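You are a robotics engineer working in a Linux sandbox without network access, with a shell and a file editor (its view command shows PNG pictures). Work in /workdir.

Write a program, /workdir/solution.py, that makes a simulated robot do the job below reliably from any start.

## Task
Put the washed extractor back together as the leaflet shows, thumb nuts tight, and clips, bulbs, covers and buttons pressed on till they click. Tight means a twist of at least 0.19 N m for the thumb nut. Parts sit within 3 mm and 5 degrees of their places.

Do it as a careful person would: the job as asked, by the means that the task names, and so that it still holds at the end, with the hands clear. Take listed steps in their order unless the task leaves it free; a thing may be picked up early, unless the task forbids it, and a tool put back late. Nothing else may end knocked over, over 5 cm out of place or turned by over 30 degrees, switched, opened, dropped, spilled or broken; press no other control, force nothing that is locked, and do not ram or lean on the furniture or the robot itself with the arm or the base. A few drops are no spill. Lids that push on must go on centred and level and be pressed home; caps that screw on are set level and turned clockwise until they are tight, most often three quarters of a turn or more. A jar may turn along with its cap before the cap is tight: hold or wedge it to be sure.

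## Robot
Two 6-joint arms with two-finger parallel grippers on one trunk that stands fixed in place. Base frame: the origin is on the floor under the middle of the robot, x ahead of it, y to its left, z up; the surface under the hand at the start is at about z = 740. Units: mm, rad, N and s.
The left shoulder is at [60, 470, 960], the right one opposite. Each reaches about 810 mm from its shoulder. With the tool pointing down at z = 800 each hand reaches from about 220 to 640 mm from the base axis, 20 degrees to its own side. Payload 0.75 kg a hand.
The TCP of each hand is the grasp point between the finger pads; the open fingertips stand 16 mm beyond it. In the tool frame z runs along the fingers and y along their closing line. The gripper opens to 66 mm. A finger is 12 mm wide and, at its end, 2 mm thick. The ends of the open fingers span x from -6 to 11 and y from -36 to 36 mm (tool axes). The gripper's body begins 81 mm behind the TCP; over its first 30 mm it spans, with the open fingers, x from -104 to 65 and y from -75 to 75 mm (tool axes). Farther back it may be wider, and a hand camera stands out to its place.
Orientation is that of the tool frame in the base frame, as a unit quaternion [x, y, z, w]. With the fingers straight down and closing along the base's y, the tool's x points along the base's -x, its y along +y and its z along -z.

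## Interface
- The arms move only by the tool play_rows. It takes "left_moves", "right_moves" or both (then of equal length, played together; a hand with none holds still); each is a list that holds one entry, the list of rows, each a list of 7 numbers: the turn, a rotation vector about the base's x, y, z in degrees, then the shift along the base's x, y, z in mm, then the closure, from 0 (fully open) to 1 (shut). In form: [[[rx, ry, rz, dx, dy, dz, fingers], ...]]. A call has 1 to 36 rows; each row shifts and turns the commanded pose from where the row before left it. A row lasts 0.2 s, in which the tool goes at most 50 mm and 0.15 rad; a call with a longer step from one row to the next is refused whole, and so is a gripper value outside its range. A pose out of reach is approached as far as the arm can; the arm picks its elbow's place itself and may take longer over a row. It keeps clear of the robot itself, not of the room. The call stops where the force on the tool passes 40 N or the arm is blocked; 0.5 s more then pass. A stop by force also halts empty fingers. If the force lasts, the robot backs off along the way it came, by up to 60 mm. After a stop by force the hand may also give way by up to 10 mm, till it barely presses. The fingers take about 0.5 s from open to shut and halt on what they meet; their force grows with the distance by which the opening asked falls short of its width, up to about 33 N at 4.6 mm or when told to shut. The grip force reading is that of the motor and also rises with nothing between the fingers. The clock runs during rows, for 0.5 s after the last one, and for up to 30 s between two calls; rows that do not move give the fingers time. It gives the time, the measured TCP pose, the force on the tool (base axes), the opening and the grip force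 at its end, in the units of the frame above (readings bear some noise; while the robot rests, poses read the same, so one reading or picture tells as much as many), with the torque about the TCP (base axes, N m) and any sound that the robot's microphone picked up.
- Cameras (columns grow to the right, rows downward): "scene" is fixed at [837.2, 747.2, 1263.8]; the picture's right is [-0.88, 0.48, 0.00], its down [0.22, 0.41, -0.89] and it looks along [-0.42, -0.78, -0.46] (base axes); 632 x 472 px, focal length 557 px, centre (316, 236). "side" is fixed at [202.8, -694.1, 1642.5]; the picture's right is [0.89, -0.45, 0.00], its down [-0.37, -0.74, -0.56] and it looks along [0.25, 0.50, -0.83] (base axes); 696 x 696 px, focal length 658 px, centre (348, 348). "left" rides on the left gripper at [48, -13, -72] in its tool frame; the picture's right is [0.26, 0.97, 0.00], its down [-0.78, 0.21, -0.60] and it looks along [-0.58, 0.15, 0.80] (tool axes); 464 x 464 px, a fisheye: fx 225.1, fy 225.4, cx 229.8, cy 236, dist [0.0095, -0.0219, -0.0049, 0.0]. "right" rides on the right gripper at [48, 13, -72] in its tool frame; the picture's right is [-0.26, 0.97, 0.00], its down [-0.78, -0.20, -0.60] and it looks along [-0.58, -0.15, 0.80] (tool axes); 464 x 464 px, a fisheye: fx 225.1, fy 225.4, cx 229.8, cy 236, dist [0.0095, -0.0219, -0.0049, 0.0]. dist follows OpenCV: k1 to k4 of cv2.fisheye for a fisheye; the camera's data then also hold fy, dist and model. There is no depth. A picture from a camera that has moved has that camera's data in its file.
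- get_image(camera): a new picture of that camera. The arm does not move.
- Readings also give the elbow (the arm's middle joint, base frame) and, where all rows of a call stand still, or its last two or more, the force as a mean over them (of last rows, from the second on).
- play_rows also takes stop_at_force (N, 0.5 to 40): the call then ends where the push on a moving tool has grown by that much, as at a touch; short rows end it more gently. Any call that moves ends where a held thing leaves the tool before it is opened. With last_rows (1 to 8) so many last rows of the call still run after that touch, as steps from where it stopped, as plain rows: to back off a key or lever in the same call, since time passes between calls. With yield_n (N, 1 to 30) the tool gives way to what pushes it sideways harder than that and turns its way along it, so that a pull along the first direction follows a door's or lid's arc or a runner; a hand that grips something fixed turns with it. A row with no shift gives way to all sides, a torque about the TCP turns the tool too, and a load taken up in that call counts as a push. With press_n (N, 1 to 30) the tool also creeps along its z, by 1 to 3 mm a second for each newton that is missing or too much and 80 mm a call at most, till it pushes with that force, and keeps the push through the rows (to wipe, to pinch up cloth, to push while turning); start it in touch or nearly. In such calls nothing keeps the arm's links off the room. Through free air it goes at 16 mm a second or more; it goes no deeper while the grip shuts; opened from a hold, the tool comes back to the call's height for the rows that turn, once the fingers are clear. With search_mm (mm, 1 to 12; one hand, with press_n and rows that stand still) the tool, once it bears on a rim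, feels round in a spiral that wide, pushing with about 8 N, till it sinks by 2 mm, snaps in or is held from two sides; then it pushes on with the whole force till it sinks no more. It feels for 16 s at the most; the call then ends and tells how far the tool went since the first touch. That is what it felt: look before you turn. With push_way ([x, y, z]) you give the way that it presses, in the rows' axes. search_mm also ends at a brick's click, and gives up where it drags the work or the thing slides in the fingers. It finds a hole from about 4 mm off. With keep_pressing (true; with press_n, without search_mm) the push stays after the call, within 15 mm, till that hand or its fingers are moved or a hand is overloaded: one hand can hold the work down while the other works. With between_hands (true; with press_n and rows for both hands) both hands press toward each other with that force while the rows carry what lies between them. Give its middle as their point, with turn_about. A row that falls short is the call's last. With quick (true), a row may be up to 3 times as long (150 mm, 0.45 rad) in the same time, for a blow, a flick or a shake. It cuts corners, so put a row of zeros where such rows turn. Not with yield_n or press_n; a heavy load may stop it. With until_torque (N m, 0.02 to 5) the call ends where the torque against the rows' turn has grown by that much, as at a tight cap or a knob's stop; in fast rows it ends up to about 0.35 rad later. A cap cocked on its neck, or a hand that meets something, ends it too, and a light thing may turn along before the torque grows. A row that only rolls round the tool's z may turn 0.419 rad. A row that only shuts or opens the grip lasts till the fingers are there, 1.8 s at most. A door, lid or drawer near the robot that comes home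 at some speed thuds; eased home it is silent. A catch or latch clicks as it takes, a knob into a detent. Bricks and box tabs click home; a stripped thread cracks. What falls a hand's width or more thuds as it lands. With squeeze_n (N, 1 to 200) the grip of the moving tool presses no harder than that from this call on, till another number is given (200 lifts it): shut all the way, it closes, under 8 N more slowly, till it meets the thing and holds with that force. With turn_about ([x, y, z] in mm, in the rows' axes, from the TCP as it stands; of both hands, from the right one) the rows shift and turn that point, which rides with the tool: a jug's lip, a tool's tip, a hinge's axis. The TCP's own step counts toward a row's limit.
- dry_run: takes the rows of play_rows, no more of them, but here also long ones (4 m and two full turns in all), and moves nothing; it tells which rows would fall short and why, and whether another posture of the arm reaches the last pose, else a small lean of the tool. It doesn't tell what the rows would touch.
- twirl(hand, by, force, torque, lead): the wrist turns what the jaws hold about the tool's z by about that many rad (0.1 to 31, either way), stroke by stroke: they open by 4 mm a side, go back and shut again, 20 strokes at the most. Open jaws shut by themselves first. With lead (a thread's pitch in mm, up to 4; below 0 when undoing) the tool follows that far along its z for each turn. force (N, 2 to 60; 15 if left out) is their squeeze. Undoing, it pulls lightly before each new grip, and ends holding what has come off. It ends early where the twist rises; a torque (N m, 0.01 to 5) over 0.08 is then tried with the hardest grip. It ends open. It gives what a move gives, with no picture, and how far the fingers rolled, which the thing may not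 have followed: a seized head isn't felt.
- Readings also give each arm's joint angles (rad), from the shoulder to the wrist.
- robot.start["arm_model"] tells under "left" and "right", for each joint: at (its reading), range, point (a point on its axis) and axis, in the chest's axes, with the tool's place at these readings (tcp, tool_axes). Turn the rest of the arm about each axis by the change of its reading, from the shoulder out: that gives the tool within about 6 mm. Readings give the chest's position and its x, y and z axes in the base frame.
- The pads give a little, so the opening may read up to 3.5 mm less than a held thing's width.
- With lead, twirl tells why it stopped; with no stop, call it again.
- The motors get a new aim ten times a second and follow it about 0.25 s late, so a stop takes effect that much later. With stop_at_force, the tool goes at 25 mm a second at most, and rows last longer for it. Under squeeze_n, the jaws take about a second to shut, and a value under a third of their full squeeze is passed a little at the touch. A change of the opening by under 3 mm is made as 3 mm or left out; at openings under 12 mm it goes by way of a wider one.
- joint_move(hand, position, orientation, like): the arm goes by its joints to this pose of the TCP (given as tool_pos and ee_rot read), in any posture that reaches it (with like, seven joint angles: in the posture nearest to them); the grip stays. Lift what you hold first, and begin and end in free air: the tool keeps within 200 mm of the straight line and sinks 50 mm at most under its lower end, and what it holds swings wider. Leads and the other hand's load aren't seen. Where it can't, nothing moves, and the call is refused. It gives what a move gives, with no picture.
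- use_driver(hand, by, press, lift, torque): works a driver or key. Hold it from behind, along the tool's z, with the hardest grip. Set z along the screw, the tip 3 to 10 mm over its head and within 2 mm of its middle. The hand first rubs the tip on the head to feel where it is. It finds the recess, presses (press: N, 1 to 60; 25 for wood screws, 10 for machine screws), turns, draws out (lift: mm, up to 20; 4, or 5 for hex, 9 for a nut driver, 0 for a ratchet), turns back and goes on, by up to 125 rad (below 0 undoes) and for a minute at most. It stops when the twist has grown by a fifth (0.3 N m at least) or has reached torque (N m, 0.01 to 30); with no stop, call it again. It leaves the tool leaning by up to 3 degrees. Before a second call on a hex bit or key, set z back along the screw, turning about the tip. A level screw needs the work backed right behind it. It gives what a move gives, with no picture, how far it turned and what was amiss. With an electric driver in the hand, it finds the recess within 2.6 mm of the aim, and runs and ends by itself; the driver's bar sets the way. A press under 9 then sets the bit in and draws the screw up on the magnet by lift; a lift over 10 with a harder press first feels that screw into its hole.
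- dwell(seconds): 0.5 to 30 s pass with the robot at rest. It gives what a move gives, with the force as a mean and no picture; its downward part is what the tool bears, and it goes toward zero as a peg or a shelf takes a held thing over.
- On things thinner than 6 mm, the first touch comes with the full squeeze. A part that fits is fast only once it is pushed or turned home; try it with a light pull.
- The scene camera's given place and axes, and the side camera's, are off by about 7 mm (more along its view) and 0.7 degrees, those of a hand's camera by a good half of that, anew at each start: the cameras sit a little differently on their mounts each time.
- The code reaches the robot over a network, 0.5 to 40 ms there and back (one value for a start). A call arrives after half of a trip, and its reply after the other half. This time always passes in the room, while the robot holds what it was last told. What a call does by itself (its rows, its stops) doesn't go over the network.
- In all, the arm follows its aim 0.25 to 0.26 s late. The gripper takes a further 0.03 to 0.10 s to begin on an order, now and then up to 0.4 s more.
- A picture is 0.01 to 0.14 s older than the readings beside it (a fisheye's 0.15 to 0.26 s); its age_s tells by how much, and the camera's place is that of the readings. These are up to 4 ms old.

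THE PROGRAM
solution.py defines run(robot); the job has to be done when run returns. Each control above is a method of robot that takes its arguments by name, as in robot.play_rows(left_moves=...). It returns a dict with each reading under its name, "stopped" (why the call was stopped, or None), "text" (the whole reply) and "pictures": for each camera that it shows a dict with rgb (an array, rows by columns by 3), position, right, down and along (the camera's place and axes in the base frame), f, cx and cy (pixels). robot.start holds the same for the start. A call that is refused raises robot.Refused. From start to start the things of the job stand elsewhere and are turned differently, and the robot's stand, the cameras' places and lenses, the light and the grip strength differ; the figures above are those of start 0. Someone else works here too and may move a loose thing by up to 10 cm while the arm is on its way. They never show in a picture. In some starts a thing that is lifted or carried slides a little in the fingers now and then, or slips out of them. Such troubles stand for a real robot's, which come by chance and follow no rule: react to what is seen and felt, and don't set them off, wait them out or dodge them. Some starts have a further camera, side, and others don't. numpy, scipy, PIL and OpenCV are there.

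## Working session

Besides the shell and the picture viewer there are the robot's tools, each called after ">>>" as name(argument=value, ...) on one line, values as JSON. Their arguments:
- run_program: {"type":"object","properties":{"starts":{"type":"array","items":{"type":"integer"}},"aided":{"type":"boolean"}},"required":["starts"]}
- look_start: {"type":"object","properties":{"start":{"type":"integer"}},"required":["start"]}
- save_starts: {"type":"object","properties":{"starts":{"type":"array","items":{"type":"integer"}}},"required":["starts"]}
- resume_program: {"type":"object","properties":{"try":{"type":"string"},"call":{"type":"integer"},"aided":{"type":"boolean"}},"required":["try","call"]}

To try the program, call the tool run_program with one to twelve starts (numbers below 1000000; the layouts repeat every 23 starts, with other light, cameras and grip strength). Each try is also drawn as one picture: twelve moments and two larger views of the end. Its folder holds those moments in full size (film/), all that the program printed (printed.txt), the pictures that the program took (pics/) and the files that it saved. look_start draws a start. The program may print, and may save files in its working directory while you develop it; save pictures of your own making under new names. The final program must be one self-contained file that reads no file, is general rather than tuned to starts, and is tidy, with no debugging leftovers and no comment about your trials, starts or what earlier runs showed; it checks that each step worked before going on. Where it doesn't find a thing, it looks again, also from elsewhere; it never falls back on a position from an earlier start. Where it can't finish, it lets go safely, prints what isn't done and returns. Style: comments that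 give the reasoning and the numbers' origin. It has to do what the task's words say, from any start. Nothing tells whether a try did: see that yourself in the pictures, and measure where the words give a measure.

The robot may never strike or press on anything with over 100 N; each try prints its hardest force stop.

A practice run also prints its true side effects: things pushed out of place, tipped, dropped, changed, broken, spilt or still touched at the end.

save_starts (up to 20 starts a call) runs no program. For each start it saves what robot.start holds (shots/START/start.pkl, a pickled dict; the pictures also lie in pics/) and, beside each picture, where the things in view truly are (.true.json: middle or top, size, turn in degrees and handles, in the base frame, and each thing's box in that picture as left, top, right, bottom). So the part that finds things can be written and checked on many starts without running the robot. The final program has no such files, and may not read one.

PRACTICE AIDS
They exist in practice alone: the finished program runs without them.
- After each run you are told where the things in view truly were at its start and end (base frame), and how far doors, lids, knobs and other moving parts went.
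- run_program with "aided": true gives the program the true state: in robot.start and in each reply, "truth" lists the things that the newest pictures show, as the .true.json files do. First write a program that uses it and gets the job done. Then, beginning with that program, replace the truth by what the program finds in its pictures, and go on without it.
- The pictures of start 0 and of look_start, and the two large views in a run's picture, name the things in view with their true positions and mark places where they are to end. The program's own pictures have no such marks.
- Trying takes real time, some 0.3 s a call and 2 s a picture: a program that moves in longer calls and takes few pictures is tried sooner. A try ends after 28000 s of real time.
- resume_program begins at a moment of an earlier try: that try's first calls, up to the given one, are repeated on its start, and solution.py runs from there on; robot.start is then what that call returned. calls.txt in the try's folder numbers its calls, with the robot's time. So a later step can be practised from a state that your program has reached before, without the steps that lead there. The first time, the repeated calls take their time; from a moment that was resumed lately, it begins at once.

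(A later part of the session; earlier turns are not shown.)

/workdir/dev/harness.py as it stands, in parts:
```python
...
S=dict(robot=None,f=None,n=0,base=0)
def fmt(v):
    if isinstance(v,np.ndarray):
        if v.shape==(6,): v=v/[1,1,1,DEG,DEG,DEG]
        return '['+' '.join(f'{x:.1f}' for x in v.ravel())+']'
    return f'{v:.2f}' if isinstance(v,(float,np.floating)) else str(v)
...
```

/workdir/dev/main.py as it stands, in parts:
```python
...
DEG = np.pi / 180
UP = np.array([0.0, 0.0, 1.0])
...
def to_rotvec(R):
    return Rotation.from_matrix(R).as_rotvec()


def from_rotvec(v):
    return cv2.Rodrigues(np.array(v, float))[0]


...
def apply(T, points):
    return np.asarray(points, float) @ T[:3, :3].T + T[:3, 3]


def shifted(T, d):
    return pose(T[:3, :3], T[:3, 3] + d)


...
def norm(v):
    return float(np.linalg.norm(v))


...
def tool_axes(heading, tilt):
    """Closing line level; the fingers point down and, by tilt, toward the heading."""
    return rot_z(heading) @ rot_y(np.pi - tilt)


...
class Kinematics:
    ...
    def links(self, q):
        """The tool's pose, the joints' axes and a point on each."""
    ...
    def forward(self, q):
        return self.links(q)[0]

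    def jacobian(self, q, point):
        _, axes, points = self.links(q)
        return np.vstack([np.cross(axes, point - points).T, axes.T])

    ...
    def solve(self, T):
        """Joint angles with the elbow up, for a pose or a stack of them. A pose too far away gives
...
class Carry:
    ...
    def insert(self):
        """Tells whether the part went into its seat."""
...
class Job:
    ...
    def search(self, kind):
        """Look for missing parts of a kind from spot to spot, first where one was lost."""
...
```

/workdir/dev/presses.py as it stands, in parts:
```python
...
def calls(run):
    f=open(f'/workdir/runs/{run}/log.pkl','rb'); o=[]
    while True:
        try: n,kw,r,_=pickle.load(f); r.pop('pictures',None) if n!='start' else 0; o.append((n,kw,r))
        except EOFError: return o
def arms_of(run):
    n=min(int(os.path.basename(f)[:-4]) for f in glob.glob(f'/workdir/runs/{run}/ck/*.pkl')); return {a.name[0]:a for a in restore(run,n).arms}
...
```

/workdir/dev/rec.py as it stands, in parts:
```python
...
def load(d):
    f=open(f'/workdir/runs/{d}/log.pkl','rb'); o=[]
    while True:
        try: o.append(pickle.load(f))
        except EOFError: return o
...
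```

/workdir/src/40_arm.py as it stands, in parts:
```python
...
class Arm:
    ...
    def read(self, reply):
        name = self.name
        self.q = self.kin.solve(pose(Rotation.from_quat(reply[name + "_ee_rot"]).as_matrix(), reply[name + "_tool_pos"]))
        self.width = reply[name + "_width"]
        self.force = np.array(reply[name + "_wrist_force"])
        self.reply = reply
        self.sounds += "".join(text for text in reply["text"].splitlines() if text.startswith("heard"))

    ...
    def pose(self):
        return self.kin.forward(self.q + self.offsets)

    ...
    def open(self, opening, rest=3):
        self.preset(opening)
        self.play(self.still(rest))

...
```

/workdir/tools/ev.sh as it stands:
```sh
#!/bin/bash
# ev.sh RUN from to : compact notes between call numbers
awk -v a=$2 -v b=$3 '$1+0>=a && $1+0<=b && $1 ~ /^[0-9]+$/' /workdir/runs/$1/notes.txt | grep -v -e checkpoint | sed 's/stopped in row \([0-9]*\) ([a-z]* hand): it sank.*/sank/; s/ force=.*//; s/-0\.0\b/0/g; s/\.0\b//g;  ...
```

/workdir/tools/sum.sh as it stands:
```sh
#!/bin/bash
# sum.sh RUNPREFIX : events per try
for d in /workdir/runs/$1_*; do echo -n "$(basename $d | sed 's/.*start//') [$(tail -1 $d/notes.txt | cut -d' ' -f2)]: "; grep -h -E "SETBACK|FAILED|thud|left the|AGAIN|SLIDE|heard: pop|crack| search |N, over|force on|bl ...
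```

```bash
cd /workdir && cat > /tmp/k2.py <<'E'
import sys; sys.path.insert(0,'/workdir/dev')
from harness import *
D=pickle.load(open('/tmp/k.pkl','rb'))
for name,sel,absolute in (('diff',D,0),('abs',D,1),('abs pull',[d for d in D if d[6]],1),('abs press',[d for d in D if not d[6]],1)):
    A=[];b=[]; w=np.array([1,1,1,200,200,200.])
    for de,dt,q,dW,e,t,pull,kin in sel:
        if absolute: de,dt=e,t
        J=kin.jacobian(q,kin.forward(q)[:3,3]); A.append(w[:,None]*J*-dt); b.append(w*(J@de))
    A=np.vstack(A); b=np.concatenate(b); r=least_squares(lambda c:A@c-b,np.ones(6)/100,loss='soft_l1',f_scale=1.)
    print(name,len(sel),1/r.x,'res',np.median(abs(r.fun.reshape(-1,6)),0),'of',b.reshape(-1,6).std(0))
E
python3 /tmp/k2.py; python3 - <<'E'
import re,glob
for d in sorted(glob.glob('/workdir/runs/015_*')):
    s=''
    for l in open(d+'/notes.txt'):
        if 'SWEEP' in l: s+='\n'+d[-2:]+' '+' '.join(l.split()[2:6]).replace('SWEEP','').replace('.00','')+': '
        if ' stroke ' in l:
            g=lambda k:float(re.search(k+r'=(\S+)',l)[1]); v=lambda k:[float(x) for x in re.search(k+r'=\[(.*?)\]',l)[1].split()]
            a,b=v('after'),v('before'); st=g('start'); tw=g('twist'); off=((a[0]-b[0])**2+(a[1]-b[1])**2)**.5; by=g('by')
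        if ' free ' in l: s+=f"{'' if by<50 else '_'}{100*tw:.0f}/{100*float(l.split('=')[1]):.0f}/{off:.0f} "
    print(s,end='')
E
```

```text
diff 143 [ 92.5 245.8 315.8  53.  196.2 325.4] res [2.  1.7 2.4 1.  1.1 0.7] of [12.8 12.8 15.   7.7  6.2  3.6]
abs 143 [  77.6  216.   329.3   56.6  154.5 -546.6] res [4.3 3.6 7.9 2.5 3.4 0.8] of [27.  29.3 31.1 14.6 15.3 46.8]
abs pull 53 [   77.3  -121.5 10318.6    60.2   111.2  -112.1] res [ 9.7  3.8 11.8  2.4  3.   1. ] of [38.7 40.  10.8  8.3 12.5 50.4]
abs press 90 [121.  226.5 310.   58.8 123.9  73.5] res [2.7 2.6 6.4 2.3 2.7 0.7] of [13.  19.9 18.1 17.3 12.  44.4]

12 l  tilt=32 by=75: _12/-4/3 _13/10/2 _12/-4/0 _11/4/1 _15/-1/1 _13/3/1 _11/6/1 _14/-6/1 _15/-1/1 _14/-6/3 _15/-3/1 _15/-2/1 _13/-3/1 _12/-1/0 _19/10/1 _3/-2/1 _9/-1/0 _12/-4/1 _10/6/1 _17/-10/2 _14/-0/1 _16/-6/2 _14/-4/1 _15/-0/1 _16/-0/0 _13/-9/1 _12/-5/2 11/7/1 8/5/1 15/-7/2 43/1/1 34/-0/0 24/3/2 38/9/3 26/7/1 28/-1/1 19/2/2 24/1/1 23/7/1 
12 l  tilt=27 by=90: _12/-1/0 _11/4/1 _12/4/0 _17/-5/2 _12/-2/1 _16/0/1 _12/2/1 _12/-12/1 _12/-1/1 _12/5/1 _11/-1/0 _11/-3/1 _15/3/1 _12/0/1 _17/-2/0 _16/-2/2 _17/3/1 _10/-1/1 _13/3/1 _3/-5/1 _151/136/9 _46/94/10 19/-1/7 16/17/6 13/16/5 19/5/4 27/16/10 -12/-3/9 -10/-3/8 4/9/8 -4/-2/8 -6/20/8 -13/-8/12 8/-2/3 
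12 r  tilt=52 by=45: 16/3/1 12/5/2 12/5/1 13/-8/1 14/3/3 12/2/3 11/-6/3 14/-3/3 11/2/3 6/2/2 7/3/3 8/4/2 12/-8/2 14/-2/3 13/1/2 14/-1/5 12/-3/5 6/4/4 3/-8/3 5/-7/3 9/1/3 7/8/4 11/-9/3 11/2/4 5/-0/4 6/0/6 10/-0/3 5/-2/2 6/-5/6 3/-1/7 8/10/7 9/-10/5 4/1/5 5/-0/7 1/-2/7 8/2/9 6/-8/8 -1/-3/7 5/-3/8 -0/-4/11 8/2/11 3/-8/9 7/-4/9 2/-1/10 7/-12/9 2/-6/10 6/-2/11 25/5/11 12/-18/9 29/-0/9 -5/-3/8 3/-2/8 12/-9/11 19/-13/11 17/-10/10 18/4/10 
22 r  tilt=21 by=90: _13/-0/1 _3/5/2 _14/8/3 _15/3/1 _13/3/2 _15/2/4 _19/3/4 _18/10/4 _19/-0/5 _12/5/1 _13/1/2 _12/6/3 _16/3/5 _16/10/6 _14/6/5 _17/2/4 _15/6/4 _11/3/0 _14/4/2 _13/8/3 _14/2/3 _14/7/4 11/3/3 15/4/1 12/1/2 43/5/0 41/4/2 41/3/1 44/-1/3 40/4/4 40/1/2 39/1/2 34/4/2 31/5/2 
22 r  tilt=0 by=240: _13/8/3 _18/15/1 _11/12/1 _12/13/2 _14/10/2 _13/7/1 _16/7/1 _13/12/1 _15/1/1 14/9/2 12/3/4 14/1/4 22/10/7 16/-9/8 11/0/5 6/5/4 5/10/2 11/3/3 10/7/1 13/2/3 8/2/3 
22 r  tilt=40 by=60: _18/7/0 _19/-0/2 _14/7/2 _14/7/1 _15/-3/1 _18/0/5 _16/7/1 _6/4/3 _16/-11/3 _17/-7/3 _15/-2/4 _16/-8/2 _13/9/0 _16/3/2 _18/-2/5 _17/-1/2 _22/2/3 _8/4/1 _21/3/2 _16/3/2 _15/-1/4 _16/4/4 _18/4/4 _22/-1/6 _22/4/1 _19/-9/6 _12/-2/6 _20/1/5 _20/-0/1 _14/-2/0 _17/5/2 _14/-7/2 _22/-1/5 10/-1/3 16/14/1 13/-1/4 23/8/4 34/-3/3 31/-5/5 23/-1/2 16/0/2 30/3/2 41/-3/5 36/-1/2 42/0/6 
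t3 r  tilt=8 by=150: _14/1/4 _8/-5/3 _7/-2/1 _11/-8/2 _11/-6/1 _10/-0/2 _10/-8/2 _13/-1/0 _9/-4/3 _11/-5/3 _9/-4/1 _9/-6/1 _12/-6/1 _6/-1/0 10/-2/1 5/-2/2 9/1/2 42/10/1 40/8/5 38/10/2 13/11/7 37/8/1 9/-2/8 36/2/1 31/8/2 35/-3/1 
t3 r  tilt=0 by=240: _19/5/0 _19/9/2 _15/3/2 _17/0/2 _20/2/3 _19/6/1 _20/-3/3 _18/13/1 _8/0/1 8/6/1 7/4/1 15/5/1 20/1/0 17/15/1 38/7/7 40/7/6 31/9/7 36/4/7 18/-2/1 30/5/8 37/8/6 
t3 r  tilt=27 by=90: _13/-1/2 _17/4/6 _18/1/3 _15/0/6 _9/1/1 _10/-3/1 _14/0/2 _13/-1/7 _15/-1/2 _14/1/9 _13/-2/1 _14/1/0 _11/0/2 _10/-2/1 _15/4/2 _9/2/2 _20/-2/2 _14/0/1 _13/-1/2 _13/1/1 _12/3/2 _15/1/1 8/-2/3 9/0/2 7/3/2 17/3/2 41/-13/2 27/1/0 24/-4/4 30/8/6 27/5/6 25/11/6 37/9/5 42/12/4 
t4 l  tilt=27 by=90: _10/5/0 _13/-2/2 _10/-3/0 _5/0/1 _11/1/1 _14/6/2 _8/-7/0 _9/-5/1 _15/5/1 _16/8/0 _10/-5/1 _11/4/1 _11/-1/1 _14/3/0 _12/-1/1 _12/4/0 _11/-7/2 _15/5/0 _11/2/0 _13/5/2 _8/-6/2 _15/1/1 5/5/1 11/4/2 7/3/1 26/5/0 11/3/2 16/7/0 15/2/1 14/5/3 13/5/3 18/7/1 17/5/2 17/5/0 
t4 l  tilt=8 by=150: _9/1/1 _11/8/2 _17/1/2 _9/9/4 _7/3/2 _10/4/3 _7/7/1 _10/5/1 _12/7/2 _11/1/1 _17/1/3 _8/11/4 _10/3/1 _26/4/4 7/7/2 54/6/2 39/6/0 61/0/6 22/-2/2 27/-0/2 26/-1/1 23/-1/1 64/3/5 34/-2/1 38/0/1 33/-2/1 
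t4 l  tilt=36 by=75: _17/-0/1 _14/7/1 _17/8/2 _13/4/1 _16/9/0 _10/5/1 _17/6/0 _16/5/0 _16/12/1 _13/1/1 _18/6/1 _15/10/1 _16/7/0 _21/4/1 _16/5/1 _14/9/1 _16/3/1 _205/77/10 _156/70/11 _-17/-13/26 _3/-5/14 _-8/-13/21 _3/-7/13 _-14/-12/21 _-12/-16/20 _-2/-4/14 _16/12/23 -5/-0/7 2/11/14 4/-0/6 -2/-2/6 1/-4/4 0/4/10 -3/1/8 4/1/6 -3/-18/11 9/1/6 10/2/8 -14/-8/16 
t8 r  tilt=8 by=150: _12/6/1 _13/5/3 _8/4/1 _10/5/2 _10/7/2 _12/3/1 _13/3/4 _10/1/2 _7/6/0 _12/1/2 _10/6/3 _10/5/3 _8/2/3 _9/5/2 9/6/1 43/7/0 30/1/2 31/5/1 29/4/1 -4/-8/7 26/4/1 30/1/2 34/4/1 34/5/2 36/-9/4 32/5/1 
t8 r  tilt=0 by=240: _15/9/1 _20/9/2 _15/15/1 _15/10/3 _16/6/2 _18/11/1 _17/8/2 _17/7/1 _9/2/1 12/5/0 9/3/1 10/4/2 29/9/1 26/5/0 23/5/1 25/3/5 17/-6/5 27/8/4 20/9/5 31/8/0 30/9/1 
t8 l  tilt=0 by=240: _21/11/2 _7/11/8 _13/3/16 _13/16/6 _12/14/5 _22/6/4 _7/3/4 _12/17/4 _11/5/8 8/4/2 7/5/4 6/9/1 10/13/1 11/13/3 8/14/2 7/7/1 7/0/3 7/2/7 5/9/1 8/1/5 12/7/3 
t9 r  tilt=21 by=105: _18/0/5 _17/4/5 _14/8/4 _10/6/4 _13/4/3 _15/7/3 _15/-0/3 _9/-1/3 _12/5/2 _13/7/3 _17/-4/3 _17/1/4 _13/1/3 _16/3/4 _13/3/4 _14/8/3 _17/3/3 _13/2/2 _17/4/3 9/1/2 9/4/2 9/-2/1 37/9/2 16/-1/3 21/6/1 13/-2/3 18/5/2 13/4/3 28/5/6 14/3/3 15/5/4 
t9 r  tilt=0 by=240: _16/5/4 _8/6/2 _12/10/2 _12/10/3 _13/9/3 _8/10/4 _10/11/3 _12/8/3 _3/3/2 20/4/12 14/2/9 7/4/7 14/7/2 14/11/4 10/12/4 9/-1/1 5/8/3 6/4/4 12/11/4 6/14/3 9/4/6 
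t9 r  tilt=40 by=75: _18/-5/1 _17/6/2 _9/3/2 _13/-1/3 _16/-2/1 _14/-2/3 _11/5/2 _12/-4/2 _15/3/1 _21/-4/2 _17/-2/2 _18/-1/1 _15/-4/1 _14/5/1 _14/5/2 _15/11/1 _15/12/2 _16/8/1 _9/0/4 _20/-0/1 _18/5/2 _17/-1/2 _17/16/0 _11/8/2 _13/1/0 _14/6/1 _14/-6/1 11/-5/0 14/7/0 10/-1/1 21/2/2 26/4/2 27/11/2 28/8/3 46/6/1 39/8/4 45/6/1 47/4/1 37/4/2 
```

```bash
cd /workdir && cat > dev/nuts.py <<'E'
import re,sys
run,which,lo,hi=sys.argv[1],int(sys.argv[2]),int(sys.argv[3]),int(sys.argv[4]); k=0
for l in open(f'/workdir/runs/{run}/notes.txt'):
    if 'SWEEP' in l: k+=1; i=0; last=None; tot=0
    if k!=which: continue
    if 'inspect thumb' in l: print(' '.join(l.split()[:1]+l.split()[6:]))
    if ' stroke ' in l:
        i+=1; g=lambda k:float(re.search(k+r'=(\S+)',l)[1]); v=lambda k:' '.join(f'{float(x):.0f}' for x in re.search(k+r'=\[(.*?)\]',l)[1].split())
        m=re.search(r'true=(\S+) y(\S+)',l); d=''
        if m:
            y=float(m[2]); d=0 if last is None else (last-y+60)%360-60; last=y
        if lo<=i<=hi: print(l.split()[0],i,f"by{g('by'):.0f} did{d} b[{v('before')}] a[{v('after')}] tw{g('twist')} F[{v('F')}] w{g('w'):.1f}",m and m[1])
    elif lo<=i<=hi and ' > ' in l and 'nut' not in l and i<60: print('  ',l.strip()[:90]) if 'stopped' in l or 'heard' in l else 0
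    if ' MOVE ' in l: break
E
python3 dev/nuts.py 015_start12 2 18 26;echo; python3 dev/nuts.py 015_start4 3 15 23; echo; python3 dev/nuts.py 015_start8 3 1 14; echo; python3 dev/nuts.py 015_start9 2 6 17
```

```text
506 at=[0.2 0.8 0.2] want=9.00 sup=0.94 n=96 true=[484,8,809] y-96 t0
633 18 by90 did90.0 b[-2 -1 4] a[-1 -1 4] tw0.1 F[-9 8 2] w23.5 [483,9,805]
640 19 by90 did90.0 b[-2 -1 4] a[-1 -1 4] tw0.13 F[-11 9 2] w23.5 [483,9,805]
647 20 by90 did91.0 b[-1 -1 2] a[-1 -1 3] tw0.03 F[-9 7 -0] w23.5 [483,9,804]
654 21 by90 did57.0 b[0 -2 -2] a[-9 -2 0] tw1.51 F[-17 15 6] w22.9 [483,9,804]
661 22 by90 did86.0 b[-3 -3 -2] a[-11 3 -1] tw0.46 F[-13 13 -0] w18.9 [488,6,804]
668 23 by45 did57.0 b[-0 -2 3] a[-5 3 3] tw0.19 F[-10 10 4] w21.6 [491,3,804]
675 24 by45 did44.0 b[0 -1 2] a[-4 3 2] tw0.16 F[-7 5 2] w23.1 [491,3,804]
682 25 by45 did44.0 b[0 -0 3] a[-3 4 4] tw0.13 F[-5 6 6] w22.7 [491,3,804]
689 26 by45 did50.0 b[-0 0 4] a[-3 4 4] tw0.19 F[-6 5 3] w23.1 [491,3,803]
749 at=[0.8 0.2 -0.0] want=3.00 sup=0.89 n=98 true=[499,-5,803] y-113 t0

674 at=[0.0 0.5 0.4] want=9.00 sup=0.97 n=96 true=[555,15,809] y29 t0
779 15 by75 did75.0 b[-0 -1 4] a[-1 -1 4] tw0.16 F[-12 10 0] w24.0 [554,17,806]
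786 16 by75 did78.0 b[-1 0 5] a[-0 -1 5] tw0.14 F[-12 8 2] w23.5 [554,17,806]
793 17 by75 did78.0 b[-0 -0 5] a[-1 -1 5] tw0.16 F[-11 8 2] w24.0 [554,17,806]
800 18 by75 did31.0 b[-4 1 -2] a[6 -3 -1] tw2.05 F[-9 0 -0] w20.8 [550,21,806]
807 19 by75 did b[-4 -0 -2] a[6 -5 -2] tw1.56 F[-17 11 2] w20.0 None
   813 t1249    > stopped in row 11 (left hand): the held thing left the tool
814 20 by75 did b[-3 3 6] a[17 -14 6] tw-0.17 F[-8 5 0] w0.0 None
821 21 by75 did b[-3 2 3] a[8 -7 5] tw0.03 F[-10 9 1] w17.8 None
   827 t1271    > stopped in row 11 (left hand): the held thing left the tool
828 22 by75 did b[-2 3 6] a[15 -10 8] tw-0.08 F[-7 6 0] w0.0 None
835 23 by75 did b[-2 3 5] a[7 -7 5] tw0.03 F[-10 7 3] w18.4 None
   841 t1293    > stopped in row 11 (left hand): the held thing left the tool
950 at=[-1.6 -4.9 0.0] want=3.00 sup=0.70 n=97 true=[543,28,803] y-23 t0

594 at=[-1.2 0.4 0.0] want=9.00 sup=0.98 n=97 true=[441,30,809] y-39 t0
602 1 by240 did0 b[-0 2 4] a[-2 1 3] tw0.21 F[10 -13 -2] w23.4 [441,30,809]
609 2 by240 did124.0 b[4 4 5] a[1 -3 4] tw0.07 F[2 -3 0] w23.1 [442,30,808]
617 3 by240 did b[-4 -17 7] a[-3 -1 10] tw0.13 F[2 -4 -3] w0.0 None
625 4 by240 did b[-5 -3 7] a[0 -1 6] tw0.13 F[10 -11 -2] w0.0 None
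632 5 by240 did b[-4 -2 7] a[-1 1 7] tw0.12 F[3 -3 -3] w0.0 None
639 6 by240 did b[-6 -3 6] a[-3 -1 2] tw0.22 F[11 -12 -2] w0.0 None
646 7 by240 did b[-4 -1 5] a[-1 1 6] tw0.07 F[-2 4 -2] w0.0 None
653 8 by240 did b[-6 -3 4] a[-3 -1 -2] tw0.12 F[6 -6 -2] w0.0 None
660 9 by96 did b[2 4 -3] a[3 -4 17] tw0.11 F[-8 10 1] w0.0 None
667 10 by45 did b[2 1 -0] a[1 -0 7] tw0.08 F[-5 6 -1] w0.0 None
674 11 by45 did b[2 1 4] a[-2 1 -1] tw0.07 F[-5 6 -0] w0.0 None
681 12 by45 did b[0 1 -1] a[-1 1 2] tw0.06 F[2 -3 -2] w0.0 None
688 13 by45 did b[0 1 -1] a[-1 0 1] tw0.1 F[6 -6 -0] w0.0 None
695 14 by45 did b[-3 -1 0] a[-3 2 -2] tw0.11 F[7 -8 -3] w0.0 None
749 at=[0.2 0.2 5.3] want=3.00 sup=0.86 n=35 true=[477,24,807] y-166 t0

497 at=[0.5 -0.4 0.8] want=9.00 sup=0.91 n=96 true=[500,-148,809] y-77 t0
538 6 by240 did240.0 b[-0 0 6] a[-3 -3 5] tw0.08 F[0 1 0] w23.5 [500,-149,805]
545 7 by240 did240.0 b[1 -2 2] a[-2 -3 2] tw0.1 F[1 2 -3] w23.4 [500,-149,805]
552 8 by240 did240.0 b[-0 -0 5] a[-2 -3 3] tw0.12 F[8 6 0] w23.5 [500,-149,804]
559 9 by96 did101.0 b[-1 0 3] a[-0 -1 3] tw0.03 F[-7 -4 -5] w23.7 [499,-149,804]
566 10 by45 did52.0 b[3 4 -3] a[-6 -2 1] tw0.2 F[-13 -11 -10] w19.5 [514,-139,804]
573 11 by45 did55.0 b[2 -2 1] a[-3 -10 0] tw0.14 F[-15 -10 2] w0.0 [514,-139,804]
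579 12 by45 did-8.0 b[0 -0 4] a[5 -5 3] tw0.07 F[-12 -10 14] w0.0 [514,-138,804]
586 13 by45 did b[-5 -5 4] a[-3 -3 4] tw0.14 F[-4 -3 1] w0.0 None
593 14 by45 did b[-0 1 4] a[-3 -3 2] tw0.14 F[-9 -6 5] w0.0 None
600 15 by45 did b[-0 0 2] a[-3 -2 3] tw0.1 F[-0 0 2] w0.0 None
607 16 by45 did b[-0 -0 3] a[-1 -1 3] tw0.09 F[-5 -4 1] w0.0 None
614 17 by45 did b[-4 -2 5] a[-1 -1 4] tw0.05 F[-5 -4 1] w0.0 None
647 at=[0.2 0.1 0.4] want=3.00 sup=0.94 n=67 true=[520,-132,803] y-92 t0
```

```bash
cd /workdir && cat > dev/jt.py <<'E'
"""jt.py RUN arm from to : command less reading per call"""
import sys; sys.path.insert(0,'/workdir/dev')
from presses import *
def track(L,a):
    """per call: (n, q before, q after, command before, command after, kw)"""
    a.read(L[0][2]); C=a.kin.forward(a.q); out=[]
    for i,(n,kw,r) in enumerate(L[1:],1):
        if n=='get_image': continue
        q0,c0=a.q,a.kin.solve(C); a.read(r); path=[]
        if n=='play_rows' and a.name+'_moves' in kw:
            for w in kw[a.name+'_moves'][0]: C=pose(from_rotvec(np.array(w[:3])*DEG)@C[:3,:3],C[:3,3]+w[3:6]); path.append(C)
            reb=r['stopped'] or 'now the measured' in r['text'] or 'press_n' in kw
            if reb: C=a.kin.forward(a.q)
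            out.append((i,q0,a.q,c0,a.kin.solve(C),kw,reb,a.width,a.force,path))
    return out
if __name__=='__main__':
    run=sys.argv[1]; L=calls(run); a=arms_of(run)[sys.argv[2]]
    for i,q0,q1,c0,c1,kw,reb,w,F,path in track(L,a):
        if int(sys.argv[3])<=i<=int(sys.argv[4]):
            f=lambda v:' '.join(f'{x:5.2f}' for x in v/DEG)
            print(i,f"n{len(kw[a.name+'_moves'][0]):2d} w{w:.0f} dc",f((c1-c0)[:3]),'| dq',f((q1-q0)[:3]),'| c-q',f((c1-q1)[:5]),'|',fmt(apply(a.kin.forward(q1+a.offsets),PAD)))
E
python3 dev/jt.py 015_start12 l 634 655; python3 dev/jt.py 015_start9 r 553 567
```

```text
634 n 2 w36 dc  0.00  0.00  0.00 | dq -0.03  0.17 -0.29 | c-q -0.37 -0.19  1.86 -1.21 -1.67 | [478.9 10.7 805.0]
635 n14 w36 dc 14.12 -0.59  1.00 | dq 14.34 -0.36  0.53 | c-q -0.59 -0.42  2.33  1.44 -2.36 | [481.8 13.6 805.9]
636 n 2 w36 dc -0.91 -3.40  3.91 | dq -0.20 -1.35  2.50 | c-q -1.29 -2.47  3.74  1.70 -3.08 | [480.6 8.4 806.7]
637 n 2 w36 dc  0.08  0.37  0.12 | dq -0.03 -0.14  0.53 | c-q -1.18 -1.96  3.33  1.53 -3.00 | [479.5 12.5 805.0]
638 n 4 w23 dc  0.00  0.00  0.00 | dq  0.01 -0.02  0.02 | c-q -1.19 -1.94  3.31  1.48 -2.91 | [479.4 12.1 805.1]
639 n13 w24 dc -13.36  3.70 -4.97 | dq -14.18  2.10 -4.07 | c-q -0.36 -0.34  2.41 -0.76 -2.25 | [479.9 11.6 804.7]
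641 n 2 w36 dc  0.00  0.00  0.00 | dq -0.02  0.10 -0.05 | c-q -0.35 -0.44  2.45 -1.25 -1.93 | [480.2 10.0 804.8]
642 n14 w36 dc 14.17 -0.87  1.50 | dq 14.61 -0.60  1.09 | c-q -0.79 -0.71  2.86  1.70 -2.82 | [480.3 13.4 805.0]
643 n 2 w36 dc -1.10 -3.43  3.81 | dq -0.74 -1.73  2.93 | c-q -1.15 -2.41  3.74  1.79 -2.97 | [482.7 10.0 807.2]
644 n 2 w36 dc  0.56  1.85 -0.57 | dq  0.04  0.34 -0.18 | c-q -0.63 -0.89  3.35  1.62 -3.26 | [479.5 12.3 803.3]
645 n 4 w23 dc  0.00  0.00  0.00 | dq -0.01  0.09 -0.23 | c-q -0.62 -0.98  3.58  1.47 -3.45 | [479.5 12.1 803.4]
646 n13 w24 dc -13.56  2.30 -4.43 | dq -13.92  1.43 -2.56 | c-q -0.26 -0.11  1.71 -0.80 -1.31 | [479.8 11.8 804.0]
648 n 2 w36 dc  0.00  0.00  0.00 | dq  0.01 -0.01 -0.18 | c-q -0.27 -0.10  1.89 -0.80 -1.92 | [478.4 12.2 804.8]
649 n14 w36 dc 14.36 -0.37  0.65 | dq 14.68  0.05  0.00 | c-q -0.59 -0.52  2.54  1.33 -2.59 | [480.8 11.8 804.9]
650 n 2 w36 dc -1.16 -1.92  3.67 | dq -0.31 -0.60  2.33 | c-q -1.44 -1.83  3.89  2.18 -3.38 | [480.5 8.8 798.9]
651 n 2 w36 dc  0.07 -0.65 -0.53 | dq -0.13 -0.21  0.21 | c-q -1.24 -2.27  3.15  1.51 -2.54 | [478.9 10.6 798.8]
652 n 4 w23 dc  0.00  0.00  0.00 | dq -0.05 -0.03  0.03 | c-q -1.19 -2.24  3.13  1.64 -2.84 | [479.2 12.2 798.9]
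653 n13 w23 dc -13.25  2.81 -3.05 | dq -14.97  0.32 -0.94 | c-q  0.53  0.25  1.01 -1.92 -2.44 | [479.4 20.1 801.5]
655 n 2 w33 dc  0.00  0.00  0.00 | dq  0.15 -0.07 -0.02 | c-q  0.38  0.32  1.04 -2.07 -3.33 | [475.4 19.9 802.1]
553 n 2 w36 dc  0.00  0.00  0.00 | dq -0.02 -0.06  0.06 | c-q -0.48 -1.74  0.64  0.65 -1.89 | [506.7 -144.3 803.7]
554 n23 w36 dc  1.15  3.22 -6.17 | dq  0.58  1.71 -3.69 | c-q  0.09 -0.23 -1.83 -0.41  0.41 | [509.0 -147.9 805.8]
555 n 2 w36 dc  0.37 -3.23  6.56 | dq  0.35 -2.34  5.44 | c-q  0.11 -1.11 -0.72 -0.20  0.02 | [510.0 -145.5 800.9]
556 n 2 w36 dc -0.12 -0.24 -0.66 | dq -0.01 -0.23 -0.07 | c-q -0.00 -1.12 -1.32 -0.32  0.46 | [509.3 -145.6 803.4]
557 n 4 w24 dc  0.00  0.00  0.00 | dq  0.24 -0.07  0.18 | c-q -0.24 -1.05 -1.50 -0.42  0.22 | [506.4 -144.4 803.2]
558 n14 w24 dc -0.86  1.18 -1.62 | dq -0.27  0.66 -1.34 | c-q -0.83 -0.53 -1.78  0.41  0.73 | [507.9 -146.2 803.5]
560 n 2 w36 dc  0.00  0.00  0.00 | dq -0.01 -0.07  0.08 | c-q -0.82 -0.46 -1.86  0.66  0.16 | [506.7 -148.3 804.0]
561 n11 w35 dc -0.22  1.65 -1.40 | dq -1.27  0.58 -0.24 | c-q  0.23  0.61 -3.02  0.36 -2.00 | [500.6 -159.2 800.4]
562 n 3 w35 dc  0.99 -2.12  1.85 | dq  0.48 -0.47  1.19 | c-q  0.73 -1.04 -2.36  0.27 -2.50 | [511.8 -151.0 798.0]
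563 n 2 w35 dc  0.55 -0.82  0.46 | dq  0.04 -0.41  0.84 | c-q  1.25 -1.45 -2.73  0.32 -1.24 | [513.6 -149.9 797.7]
564 n 4 w21 dc  0.00  0.00  0.00 | dq  0.27 -0.14  0.14 | c-q  0.98 -1.31 -2.87  0.44 -0.44 | [514.4 -146.6 798.4]
565 n 7 w20 dc  0.25  1.33 -1.97 | dq  1.66  0.95 -2.33 | c-q -0.43 -0.93 -2.51  0.28 -0.04 | [506.6 -139.9 801.1]
567 n 2 w36 dc  0.00  0.00  0.00 | dq  0.05 -0.12 -0.79 | c-q -0.48 -0.81 -1.72  0.62  0.04 | [510.8 -137.7 806.1]
```

```bash
cd /workdir && cat > /tmp/s.py <<'E'
import sys; sys.path.insert(0,'/workdir/dev')
from jt import *
for run,k in (('015_start12','l'),('015_start9','r')):
    L=calls(run); a=arms_of(run)[k]; T=track(L,a); print(run, 'rebases',[t[0] for t in T if t[6]][:12])
    for i,q0,q1,c0,c1,kw,reb,w,F,path in [t for t in T if len(t[9])>5][:26:2]:
        P=a.kin.forward(q1); print(i,' '.join(f'{x:4.0f}' for x in q1/DEG),'| c-q',' '.join(f'{x:5.2f}' for x in (c1-q1)/DEG),'|',fmt((a.kin.forward(c1)-P)[:3,3]))
E
python3 /tmp/s.py; grep -h " > " runs/015_start3/notes.txt | cut -d'>' -f2 | sed 's/-\?[0-9.]\+/N/g' | sort | uniq -c | sort -rn | head -8 | cut -c1-330
```

```text
015_start12 rebases [124, 156, 702, 709, 716, 723, 729, 736]
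1   -6   -4  109    1   76   -1 | c-q  0.37 -0.03 -0.28 -0.88 -0.20  0.60 | [1.9 1.1 1.5]
9   41   20   92   -1   70   56 | c-q  0.02  0.64 -1.12  0.11  0.37  0.24 | [2.9 -3.1 0.6]
15   52   47   46  -14   89   91 | c-q -0.61  0.58 -1.94  0.58  0.64  0.35 | [5.5 -0.5 3.9]
21   46   45   43    1  101    1 | c-q  0.10  0.08 -0.69 -0.86 -0.06 -0.34 | [3.2 -0.3 2.4]
27   39   47   46   13   88  -92 | c-q  0.62 -1.74  2.30 -0.73 -3.08 -0.44 | [0.3 -4.7 4.3]
33   28   27   79   -0   62    0 | c-q  0.20 -0.78 -0.78 -1.03  0.44  0.89 | [2.9 -0.0 11.3]
39  -15   19   94   -0   58    0 | c-q  0.22  0.98 -1.95 -1.01  0.50  1.07 | [7.5 3.2 2.4]
45   13   33   73    0   46   -1 | c-q  0.53 -1.14 -0.92 -1.78  0.29  1.70 | [3.4 -1.9 17.8]
95   13   29   97   -1   80   -0 | c-q  0.83  1.10 -0.95 -0.88  0.45  0.82 | [1.6 -2.5 -3.5]
131   28   23   96  -16   47   50 | c-q  0.01 -2.01  5.04 -4.45 -6.66  4.36 | [-0.5 5.7 -2.3]
161   51   62   38  -26   58   55 | c-q -0.23  0.13  0.92  1.53 -0.89 -0.28 | [-2.6 -0.1 -8.5]
173   51   66   36  -27   57   55 | c-q -0.06 -0.33  1.30  1.25 -1.30  0.14 | [-3.2 -1.9 -4.7]
180   51   66   34  -27   58   55 | c-q -0.21 -0.23  0.97  1.57 -0.93 -0.23 | [-2.5 -0.9 -4.5]
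015_start9 rebases [206, 207, 489, 490, 690, 1002, 1022, 1023, 1355, 1372, 1402, 1680]
2   -5   -4  107    1   77   -1 | c-q -0.04 -0.30  0.91 -1.00 -1.19  0.32 | [-0.6 -3.6 -3.0]
55   41   19   92   -1   70   56 | c-q -0.00  0.87 -0.63  0.15 -0.31 -0.12 | [2.6 2.8 -3.6]
61   36   36   65  -14   80   95 | c-q -0.51 -1.20  0.19  0.55 -0.14 -0.04 | [1.6 -2.2 9.3]
67   28   43   48    1   98    0 | c-q  0.13  0.43 -1.02 -1.07 -0.14 -0.04 | [4.6 -0.4 0.8]
73   22   35   68   13   78  -95 | c-q  0.45 -0.67  1.13 -0.55 -2.81 -0.47 | [3.8 3.4 -0.2]
82    8   16   97    0   57    0 | c-q  0.18 -0.55 -0.11 -1.36 -0.25  1.01 | [2.1 -2.2 5.1]
88   -7   33   74   -0   46    0 | c-q  0.36  0.89 -1.68 -1.40 -0.31  1.26 | [8.0 -0.6 2.5]
94   -5   -5  106   -0   77    0 | c-q  0.20 -0.03  0.54 -1.01 -0.62  0.72 | [-0.5 -2.3 -2.6]
121   -4   -3  105   -2   82    5 | c-q  0.14 -0.31  1.04 -1.09 -0.91  0.99 | [-2.0 -2.8 -3.4]
147   59   38   66   -0   74    3 | c-q  0.82  0.24 -0.52 -1.08 -0.38  1.06 | [-1.6 5.1 0.6]
159   33   49   55   -2   64    6 | c-q  0.30  0.73 -0.98 -1.06  0.35  1.03 | [1.7 0.9 -2.1]
194   32   48   58   -1   61    4 | c-q  0.01  0.82 -0.83 -1.26  0.34  0.84 | [2.9 -2.6 -3.9]
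221   39   59   47  -21   71   68 | c-q -2.18 -0.38 -0.77 -0.86 -0.37  0.15 | [18.2 -17.7 9.0]
      8  heard: snap
      4  the right: [N, N, N]
      1  the right: [N, N, N] | stopped in row N (right hand): it sank and bears again, or is held from two sides
      1  the left: [N, N, N] | heard: snap | stopped in row N (left hand): it sank and bears again, or is held from two sides
```

```bash
cd /workdir && python3 - <<'E'
s=open('dev/jt.py').read()
s=s.replace("C=a.kin.forward(a.q); out=[]","C=a.kin.forward(a.q); C[:3,:3]=tool_axes(0,0); out=[]")
s=s.replace("""or 'now the measured' in r['text'] or 'press_n' in kw
            if reb: C=a.kin.forward(a.q)""","""or 'now the measured' in r['text']
            if 'now the measured' in r['text']: C=a.kin.forward(a.q)
            elif 'press_n' in kw: C=shifted(C,(a.kin.forward(a.q)-a.kin.forward(q0))[:3,3]); reb='press'""")
open('dev/jt.py','w').write(s)
E
cat > /tmp/s.py <<'E'
import sys; sys.path.insert(0,'/workdir/dev')
from jt import *
for run in ('015_start12','015_start9','015_start3'):
  L=calls(run)
  for i,(n,kw,r) in enumerate(L):
      if 'press_n' in kw and run[-1]=='2' and i<600: print(i,kw['press_n'],r['stopped'],'now the measured' in r['text'])
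  for k in 'lr':
    a=arms_of(run)[k]; T=track(L,a); first=min([t[0] for t in T if t[6]]+[9999])
    X=[[] for _ in range(6)];Y=[]
    for i,q0,q1,c0,c1,kw,reb,w,F,path in T:
        if i>=first or len(path)<6 or w<60: continue
        P,ax,pt=a.kin.links(q1); sg=np.tanh((c1-a.kin.solve(path[-4]))/(.3*DEG))
        for j in range(6):
            t=lambda v:ax[j]@np.cross(v,-UP)
            X[j].append([1,sg[j],t(pt[3]-pt[j])/500,t(P[:3,0]),t(P[:3,2])])
        Y.append((c1-q1)/DEG)
    Y=np.array(Y); print(run,k,len(Y),'start rot',fmt(to_rotvec(tool_axes(0,0).T@Rotation.from_quat(L[0][2][a.name+'_ee_rot']).as_matrix())/DEG))
    o=''
    for j in range(6):
        A=np.array(X[j]); x=np.linalg.solve(A.T@A+.02*np.eye(5),A.T@Y[:,j]); o+=f"  j{j+1} [{' '.join(f'{v:.2f}' for v in x)}] {Y[:,j].std():.2f}>{(Y[:,j]-A@x).std():.2f}"
    print(o.replace('0.','.').replace('-.00','0').replace('.00','0'))
E
python3 /tmp/s.py
```

```text
124 8 stopped in row 5 (left hand): it sank and bears again, or is held from two sides; the commanded pose is now the measured one True
156 8 stopped in row 5 (left hand): it sank and bears again, or is held from two sides; the commanded pose is now the measured one True
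468 8 stopped in row 5 (right hand): it sank and bears again, or is held from two sides; the commanded pose is now the measured one True
497 8 None False
498 1 None False
015_start12 l 16 start rot [-0.8 0.8 0.0]
  j1 [-.01 .26 0 0 0] .28>.12  j2 [1.65 .64 -2.57 -.09 .08] .55>.22  j3 [-.43 .23 1.41 .09 -1.07] .50>.41  j4 [-.13 .08 0 -.11 -1.67] .32>.14  j5 [-1.03 .07 0 .21 .63] .35>.33  j6 [.19 .47 0 -.33 0] .53>.37
015_start12 r 16 start rot [1.1 0.7 -0.3]
  j1 [.09 .29 0 0 0] .30>.10  j2 [1.17 .66 -1.70 .03 .45] .59>.34  j3 [-.85 .55 2.26 -.37 -.89] .73>.46  j4 [-.29 .07 0 -.23 -2.98] .52>.20  j5 [-1.39 .06 0 .55 .31] .46>.41  j6 [.58 .40 0 -.01 0] .66>.57
015_start9 l 48 start rot [-0.9 0.8 0.2]
  j1 [-.08 .18 0 0 0] .26>.19  j2 [1.04 .63 -1.95 .30 .31] .62>.31  j3 [-20 .35 4.33 -.36 -.51] .63>.49  j4 [.03 .08 0 -.07 -1.62] .23>.15  j5 [-1.16 .09 0 .35 -.39] .33>.31  j6 [.30 .34 0 1.17 0] .35>.30
015_start9 r 16 start rot [1.0 0.8 -0.2]
  j1 [-.09 .22 0 0 0] .30>.21  j2 [1.58 .72 -2.43 -.01 .88] .57>.20  j3 [.02 .46 1.35 -.04 -1.36] .62>.34  j4 [-.03 .10 0 -.14 -2.64] .47>.16  j5 [-1.42 .03 0 .29 .28] .30>.28  j6 [.08 .56 0 -1.34 0] .68>.50
015_start3 l 16 start rot [-0.7 0.9 0.1]
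  j1 [.06 .17 0 0 0] .24>.16  j2 [.63 .63 -1.75 -.24 -.67] .58>.21  j3 [-.36 .34 1.56 -.04 -.20] .43>.29  j4 [-.05 .09 0 -.23 -1.73] .34>.19  j5 [-.98 .08 0 .40 -.21] .29>.22  j6 [.26 .39 0 -.19 0] .48>.35
015_start3 r 15 start rot [1.1 0.7 -0.5]
  j1 [.05 .11 0 0 0] .19>.16  j2 [.88 .60 -1.62 -.17 -.47] .62>.36  j3 [-1.08 .50 2.46 .07 .36] .61>.39  j4 [-.16 .09 0 -.34 -2.61] .43>.17  j5 [-1.18 .09 0 .14 -1.22] .45>.32  j6 [.46 .66 0 -.49 0] .70>.43
```

```bash
cd /workdir && cat > /tmp/s.py <<'E'
import sys; sys.path.insert(0,'/workdir/dev')
from jt import *
D=[]
for run in sorted(glob.glob('/workdir/runs/015_*')):
  run=os.path.basename(run); L=calls(run)
  for k in 'lr':
    a=arms_of(run)[k]; seg=0; sg=np.zeros(6)
    for i,q0,q1,c0,c1,kw,reb,w,F,path in track(L,a):
        if reb: seg=-1 if reb=='press' else i; continue
        for A,B in zip([c0]+[a.kin.solve(p) for p in path],[a.kin.solve(p) for p in path]): sg=np.clip(sg+(B-A)/(np.array([.25,.65,.3,.08,.08,.25])*DEG),-1,1)
        if seg>=0 and len(path)>5 and a.kin.forward(q1)[2,3]>850: D.append((run,k,seg,q1,path[-1],sg.copy(),a.kin))
pickle.dump(D,open('/tmp/s.pkl','wb'))
E
python3 /tmp/s.py; cat > /tmp/s2.py <<'E'
import sys; sys.path.insert(0,'/workdir/dev')
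from harness import *
D=pickle.load(open('/tmp/s.pkl','rb')); print(len(D))
def feats(d):
    run,k,seg,q,C,sg,kin=d; P,ax,pt=kin.links(q)
    return [[1,sg[j]]+[ax[j]@np.cross(v,-UP) for v in ((pt[3]-pt[j])/500,P[:3,0],P[:3,2],(pt[2]-pt[j])/300*(j==1))] for j in range(6)]
X=np.array([feats(d) for d in D]); segs=sorted({d[:3] for d in D}); S=np.array([segs.index(d[:3]) for d in D])
off=np.zeros((len(segs),6))
def Y(off): return np.array([(d[6].solve(pose(d[4][:3,:3]@from_rotvec(off[s,3:]*DEG),d[4][:3,3]+off[s,:3]))-d[3])/DEG for d,s in zip(D,S)])
y0=Y(off); G=np.stack([Y(off+np.eye(6)[i]*.1)-y0 for i in range(6)],2)/.1
n=len(segs); A=np.zeros((len(D),6,36+6*n))
for i in range(len(D)):
    for j in range(6): A[i,j,6*j:6*j+6]=X[i,j]
    A[i,:,36+6*S[i]:42+6*S[i]]=-G[i]
A=A.reshape(-1,A.shape[2]); x=np.linalg.solve(A.T@A+np.diag([.02]*36+([.003]*3+[.03]*3)*n),A.T@y0.ravel()); r=(y0.ravel()-A@x).reshape(-1,6)
np.set_printoptions(precision=2); print(x[:36].reshape(6,6)); print(y0.std(0),r.std(0))
for s,o in zip(segs,x[36:].reshape(n,6)):
    if (S==segs.index(s)).sum()>25: print(s,(S==segs.index(s)).sum(),fmt(o[:3]),fmt(o[3:]),r[S==segs.index(s)].std(0))
E
python3 /tmp/s2.py
```

```text
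383
[[-0.06  0.23  0.    0.    0.    0.  ]
 [-0.45  0.7  -0.39 -0.13 -0.05 -0.6 ]
 [-0.72  0.48  1.26  0.35 -0.21  0.  ]
 [ 0.05  0.08  0.    0.26  0.41  0.  ]
 [-0.25  0.06  0.   -0.16 -0.48  0.  ]
 [-0.06  0.2   0.    2.56  0.    0.  ]]
[0.6  0.92 1.76 0.75 1.65 1.02] [0.29 0.28 0.39 0.26 0.43 0.34]
('015_start22', 'l', 0) 57 [0.1 -0.6 7.3] [0.2 -0.1 0.3] [0.16 0.24 0.4  0.19 0.28 0.24]
('015_start3', 'l', 0) 29 [0.5 1.3 7.9] [-0.0 0.0 0.3] [0.14 0.25 0.28 0.18 0.31 0.32]
('015_start9', 'l', 0) 55 [0.4 0.1 5.6] [-0.0 0.3 0.3] [0.18 0.33 0.51 0.16 0.31 0.24]
```

```bash
cd /workdir && cat > /tmp/s2.py <<'E'
import sys; sys.path.insert(0,'/workdir/dev')
from harness import *
D=pickle.load(open('/tmp/s.pkl','rb'))
def feats(d):
    run,k,seg,q,C,sg,kin=d; P,ax,pt=kin.links(q); r=(norm((pt[3]-pt[0])[:2])-450)/150
    return [[j in(1,2,4),r*(j in (1,2)),(ax[j]@np.cross(P[:3,2],-UP))*(j in (3,4)),sg[j],sg[j]*r*(j<3)] for j in range(6)]
X=np.array([feats(d) for d in D],float); segs=sorted({d[:3] for d in D}); S=np.array([segs.index(d[:3]) for d in D]); m=X.shape[2]
off=np.zeros((len(segs),6))
def Y(off): return np.array([(d[6].solve(pose(d[4][:3,:3]@from_rotvec(off[s,3:]*DEG),d[4][:3,3]+off[s,:3]))-d[3])/DEG for d,s in zip(D,S)])
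y0=Y(off); G=np.stack([Y(off+np.eye(6)[i]*.1)-y0 for i in range(6)],2)/.1
n=len(segs); A=np.zeros((len(D),6,6*m+6*n))
for i in range(len(D)):
    for j in range(6): A[i,j,m*j:m*j+m]=X[i,j]
    A[i,:,6*m+6*S[i]:6*m+6+6*S[i]]=-G[i]
A=A.reshape(-1,A.shape[2]); x=np.linalg.solve(A.T@A+np.diag([.02]*6*m+[v for s in segs for v in [.0005]*3+[.005 if s[2] else 100]*3]),A.T@y0.ravel()); r=(y0.ravel()-A@x).reshape(-1,6)
np.set_printoptions(precision=2); print(x[:6*m].reshape(6,m)); print(r.std(0),'pitch',r[:,[1,2,4]].sum(1).std())
O=x[6*m:].reshape(n,6); k=[i for i,s in enumerate(segs) if s[2] and (S==i).sum()>5]; print(len(k),O[k].mean(0),O[k].std(0))
for run in sorted({d[0] for d in D}):
    k=[i for i,d in enumerate(D) if d[0]==run]; print(run,len(k),[round(float((r[k,j]*X[k,j,3]).mean()),2) for j in range(3)],r[k].mean(0)[[1,2,4]])
E
python3 /tmp/s2.py
```

```text
[[ 0.    0.    0.    0.23 -0.13]
 [-1.13 -0.41  0.    0.68  0.3 ]
 [-0.55  0.02  0.    0.47 -0.11]
 [ 0.    0.   -0.    0.07  0.  ]
 [ 0.05  0.   -0.5   0.06  0.  ]
 [ 0.    0.    0.    0.19  0.  ]]
[0.28 0.27 0.4  0.25 0.44 0.34] pitch 0.29882325776051716
5 [ 4.74 -1.7  14.99 -0.05 -0.91 -0.03] [0.67 4.48 1.29 0.55 1.36 0.28]
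015_start12 60 [0.04, -0.05, -0.02] [ 0.01 -0.01  0.  ]
015_start22 83 [0.0, 0.03, -0.02] [-0.01 -0.03  0.  ]
015_start3 45 [-0.06, -0.03, 0.03] [-0.02  0.02 -0.  ]
015_start4 42 [-0.02, -0.05, -0.05] [-0.   -0.02  0.01]
015_start8 53 [-0.0, 0.03, -0.04] [0.04 0.04 0.02]
015_start9 100 [0.0, 0.03, 0.06] [-0.01  0.01 -0.02]
```

```bash
cd /workdir
f(){ tools/ev.sh $1 $2 $3 | grep -E "MOVE|find|rest|SETB|FAIL|grip " | sed 's/ grip off=.*width/ w/; s/tilts=//; s/ moved=/ /' | cut -c1-120; }; f 015_start9 100 150; f 015_start9 1030 1195; echo; f 015_start22 985 1110
```

```text
101 l find clip merit=0.81 [-0.3 -0.2 -0.1 0 -0.1 0]
103 l w=15.00 want=15.60
110 l rest off=[-0.4 -0.7 1.8 -0.3 -0.6 -0.1] lean=[0.3 0.6 0]
112 r MOVE green button at=[391.2 11.9 739.7] [0 0] cost=108.93 to=[390 -260 740]
116 r find green button merit=0.79 [1.7 -1.9 -0.2 0.1 0 0]
120 r find green button merit=0.00 [-4.4 -3.4 0 0 0 0]
120 - SETBACK why=the green button isn't where it was
120 l MOVE impeller at=[407 251.5 743.5] [0.1 0] cost=171.46 to=[330 0 740]
124 l find impeller merit=1.00 [0.1 0.2 -1.2 0 0 0]
127 l find impeller merit=0.94 [-0.1 -0.2 0 0.1 0 0]
132 l w=21.00 want=22
140 l rest off=[-5.2 0.3 -11.1 0.2 -1.4 0.3] lean=[0.1 0.1 0]
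142 r MOVE impeller at=[333.1 -4.5 740] [15 15] cost=78.28 to=seat
146 r find impeller merit=0.28 [-7.6 -1.5 1.3 0 0.1 0]
146 - SETBACK why=the impeller isn't where it was
149 r MOVE impeller at=[331.5 3.7 747.9] [15 15] cost=80.33 to=seat
1030 l MOVE charcoal at=[631.5 254.1 742.7] [8 8] cost=678.24 to=[380 0 740]
1034 l find charcoal merit=1.00 [-0.6 7.6 -1.4 0 0 0.1]
1038 l find charcoal merit=1.00 [-0.2 -0.4 0.1 0.1 0 0]
1041 l w=6.90 want=8
1049 l rest off=[-5.8 -3.2 -6.8 1.2 -0.5 -0.4] lean=[0 -0.5 -0.1]
1051 r MOVE charcoal at=[385 -3.5 740] [52 52] cost=549.84 to=seat
1055 r find charcoal merit=0.24 [-12.8 0.7 -0.3 0 0 -1]
1055 - SETBACK why=the charcoal isn't where it was
1062 r MOVE charcoal at=[391.8 7.1 739.2] [52 52] cost=609.62 to=seat
1066 r find charcoal merit=0.52 [4.7 -19.5 5 0.2 0.1 0.2]
1066 - SETBACK why=the charcoal has moved
1066 r MOVE charcoal at=[411.3 11.6 744.2] [51.8 52] cost=609.60 to=seat
1069 r find charcoal merit=0.57 [-1.4 9.5 -2.7 0.1 0 -0.2]
1073 r find charcoal merit=0.27 [4.3 5.1 1.1 0 0 0.3]
1073 - SETBACK why=the charcoal isn't where it was
1083 l MOVE charcoal at=[391.2 7.4 739.2] [0 0] cost=654.41 to=[340 -10 740]
1086 l find charcoal merit=0.65 [1.6 5.4 3.5 0.1 -0.1 0.2]
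1089 l find charcoal merit=0.49 [0.3 3.8 3.3 0.1 0 -0.3]
1094 l w=6.90 want=8
1102 l rest off=[-1.6 -1.9 0.3 0.5 -0.1 0.1] lean=[0 0.4 0.4]
1104 r MOVE charcoal at=[341.7 -12.1 740] [52 52] cost=550.07 to=seat
1108 r find charcoal merit=0.82 [-2.9 0.2 0.3 0 0.1 -0.3]
1111 r find charcoal merit=0.61 [0.1 -0.4 -0.1 0.1 0 0]
1115 r w=6.70 want=8
1136 r MOVE grease at=[629.3 -522 743.5] [8 8] cost=53.58 to=seat
1139 r find grease merit=1.00 [-0.1 -1.2 0 0 0 -0.1]
1142 r find grease merit=1.00 [0.1 0.2 0.5 0 0 0.2]
1145 r w=6.70 want=8
1164 l MOVE grease at=[626.3 138.2 743.9] [27 27] cost=589.67 to=[330 -10 740]
1168 l find grease merit=1.00 [-0.4 0.3 -1 0 0 -0.3]
1171 l find grease merit=1.00 [-0.3 0.2 0.1 0 0.1 -0.1]
1176 l w=6.70 want=8
1184 l rest off=[-1 -1 -0.2 0.3 -0.3 -0.4] lean=[-0.1 0.7 -0.1]
1186 r MOVE grease at=[331.2 -10.9 740] [52 52] cost=426.56 to=seat
1190 r find grease merit=0.36 [-2.2 1.3 0.7 0.1 0 0.4]
1193 r find grease merit=0.24 [-0.2 -0.7 0.4 0.2 0 0]
1193 - SETBACK why=the grease isn't where it was

1013 r MOVE charcoal at=[672.6 -438.3 742.9] [8 8] cost=75.31 to=seat
1016 r find charcoal merit=1.00 [1.1 -0.1 0.1 -0.1 0 0.1]
1020 r find charcoal merit=0.92 [0 -0.6 0.8 -0.1 0 -0.1]
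1023 r w=7.00 want=8
1049 FAILED no charcoal is in sight and in reach
1049 r MOVE grease at=[676.2 -552.3 743.6] [15 15] cost=82.63 to=seat
1052 r find grease merit=1.00 [0.1 0.1 0 0 0 -0.1]
1055 r find grease merit=1.00 [0.1 0.2 0.6 0 0 -0.1]
1058 r w=6.80 want=8
1081 l MOVE grease at=[673.7 132.6 744.2] [48 48] cost=706.30 to=[370 -120 740]
1085 l find grease merit=1.00 [0.2 -0.3 -0.4 -0.1 0 -0.1]
1088 l find grease merit=0.78 [0 -0.6 0.5 0 0.1 0.1]
1092 l w=6.80 want=8
1100 l rest off=[-1.1 -0.3 0.7 0.9 0.2 -0.2] lean=[0.4 -0.3 0.1]
1102 r MOVE grease at=[370.5 -121.3 740] [52 52] cost=446.04 to=seat
1106 r find grease merit=0.29 [0.4 3.5 0.3 0 0 0.1]
1106 - SETBACK why=the grease isn't where it was
```

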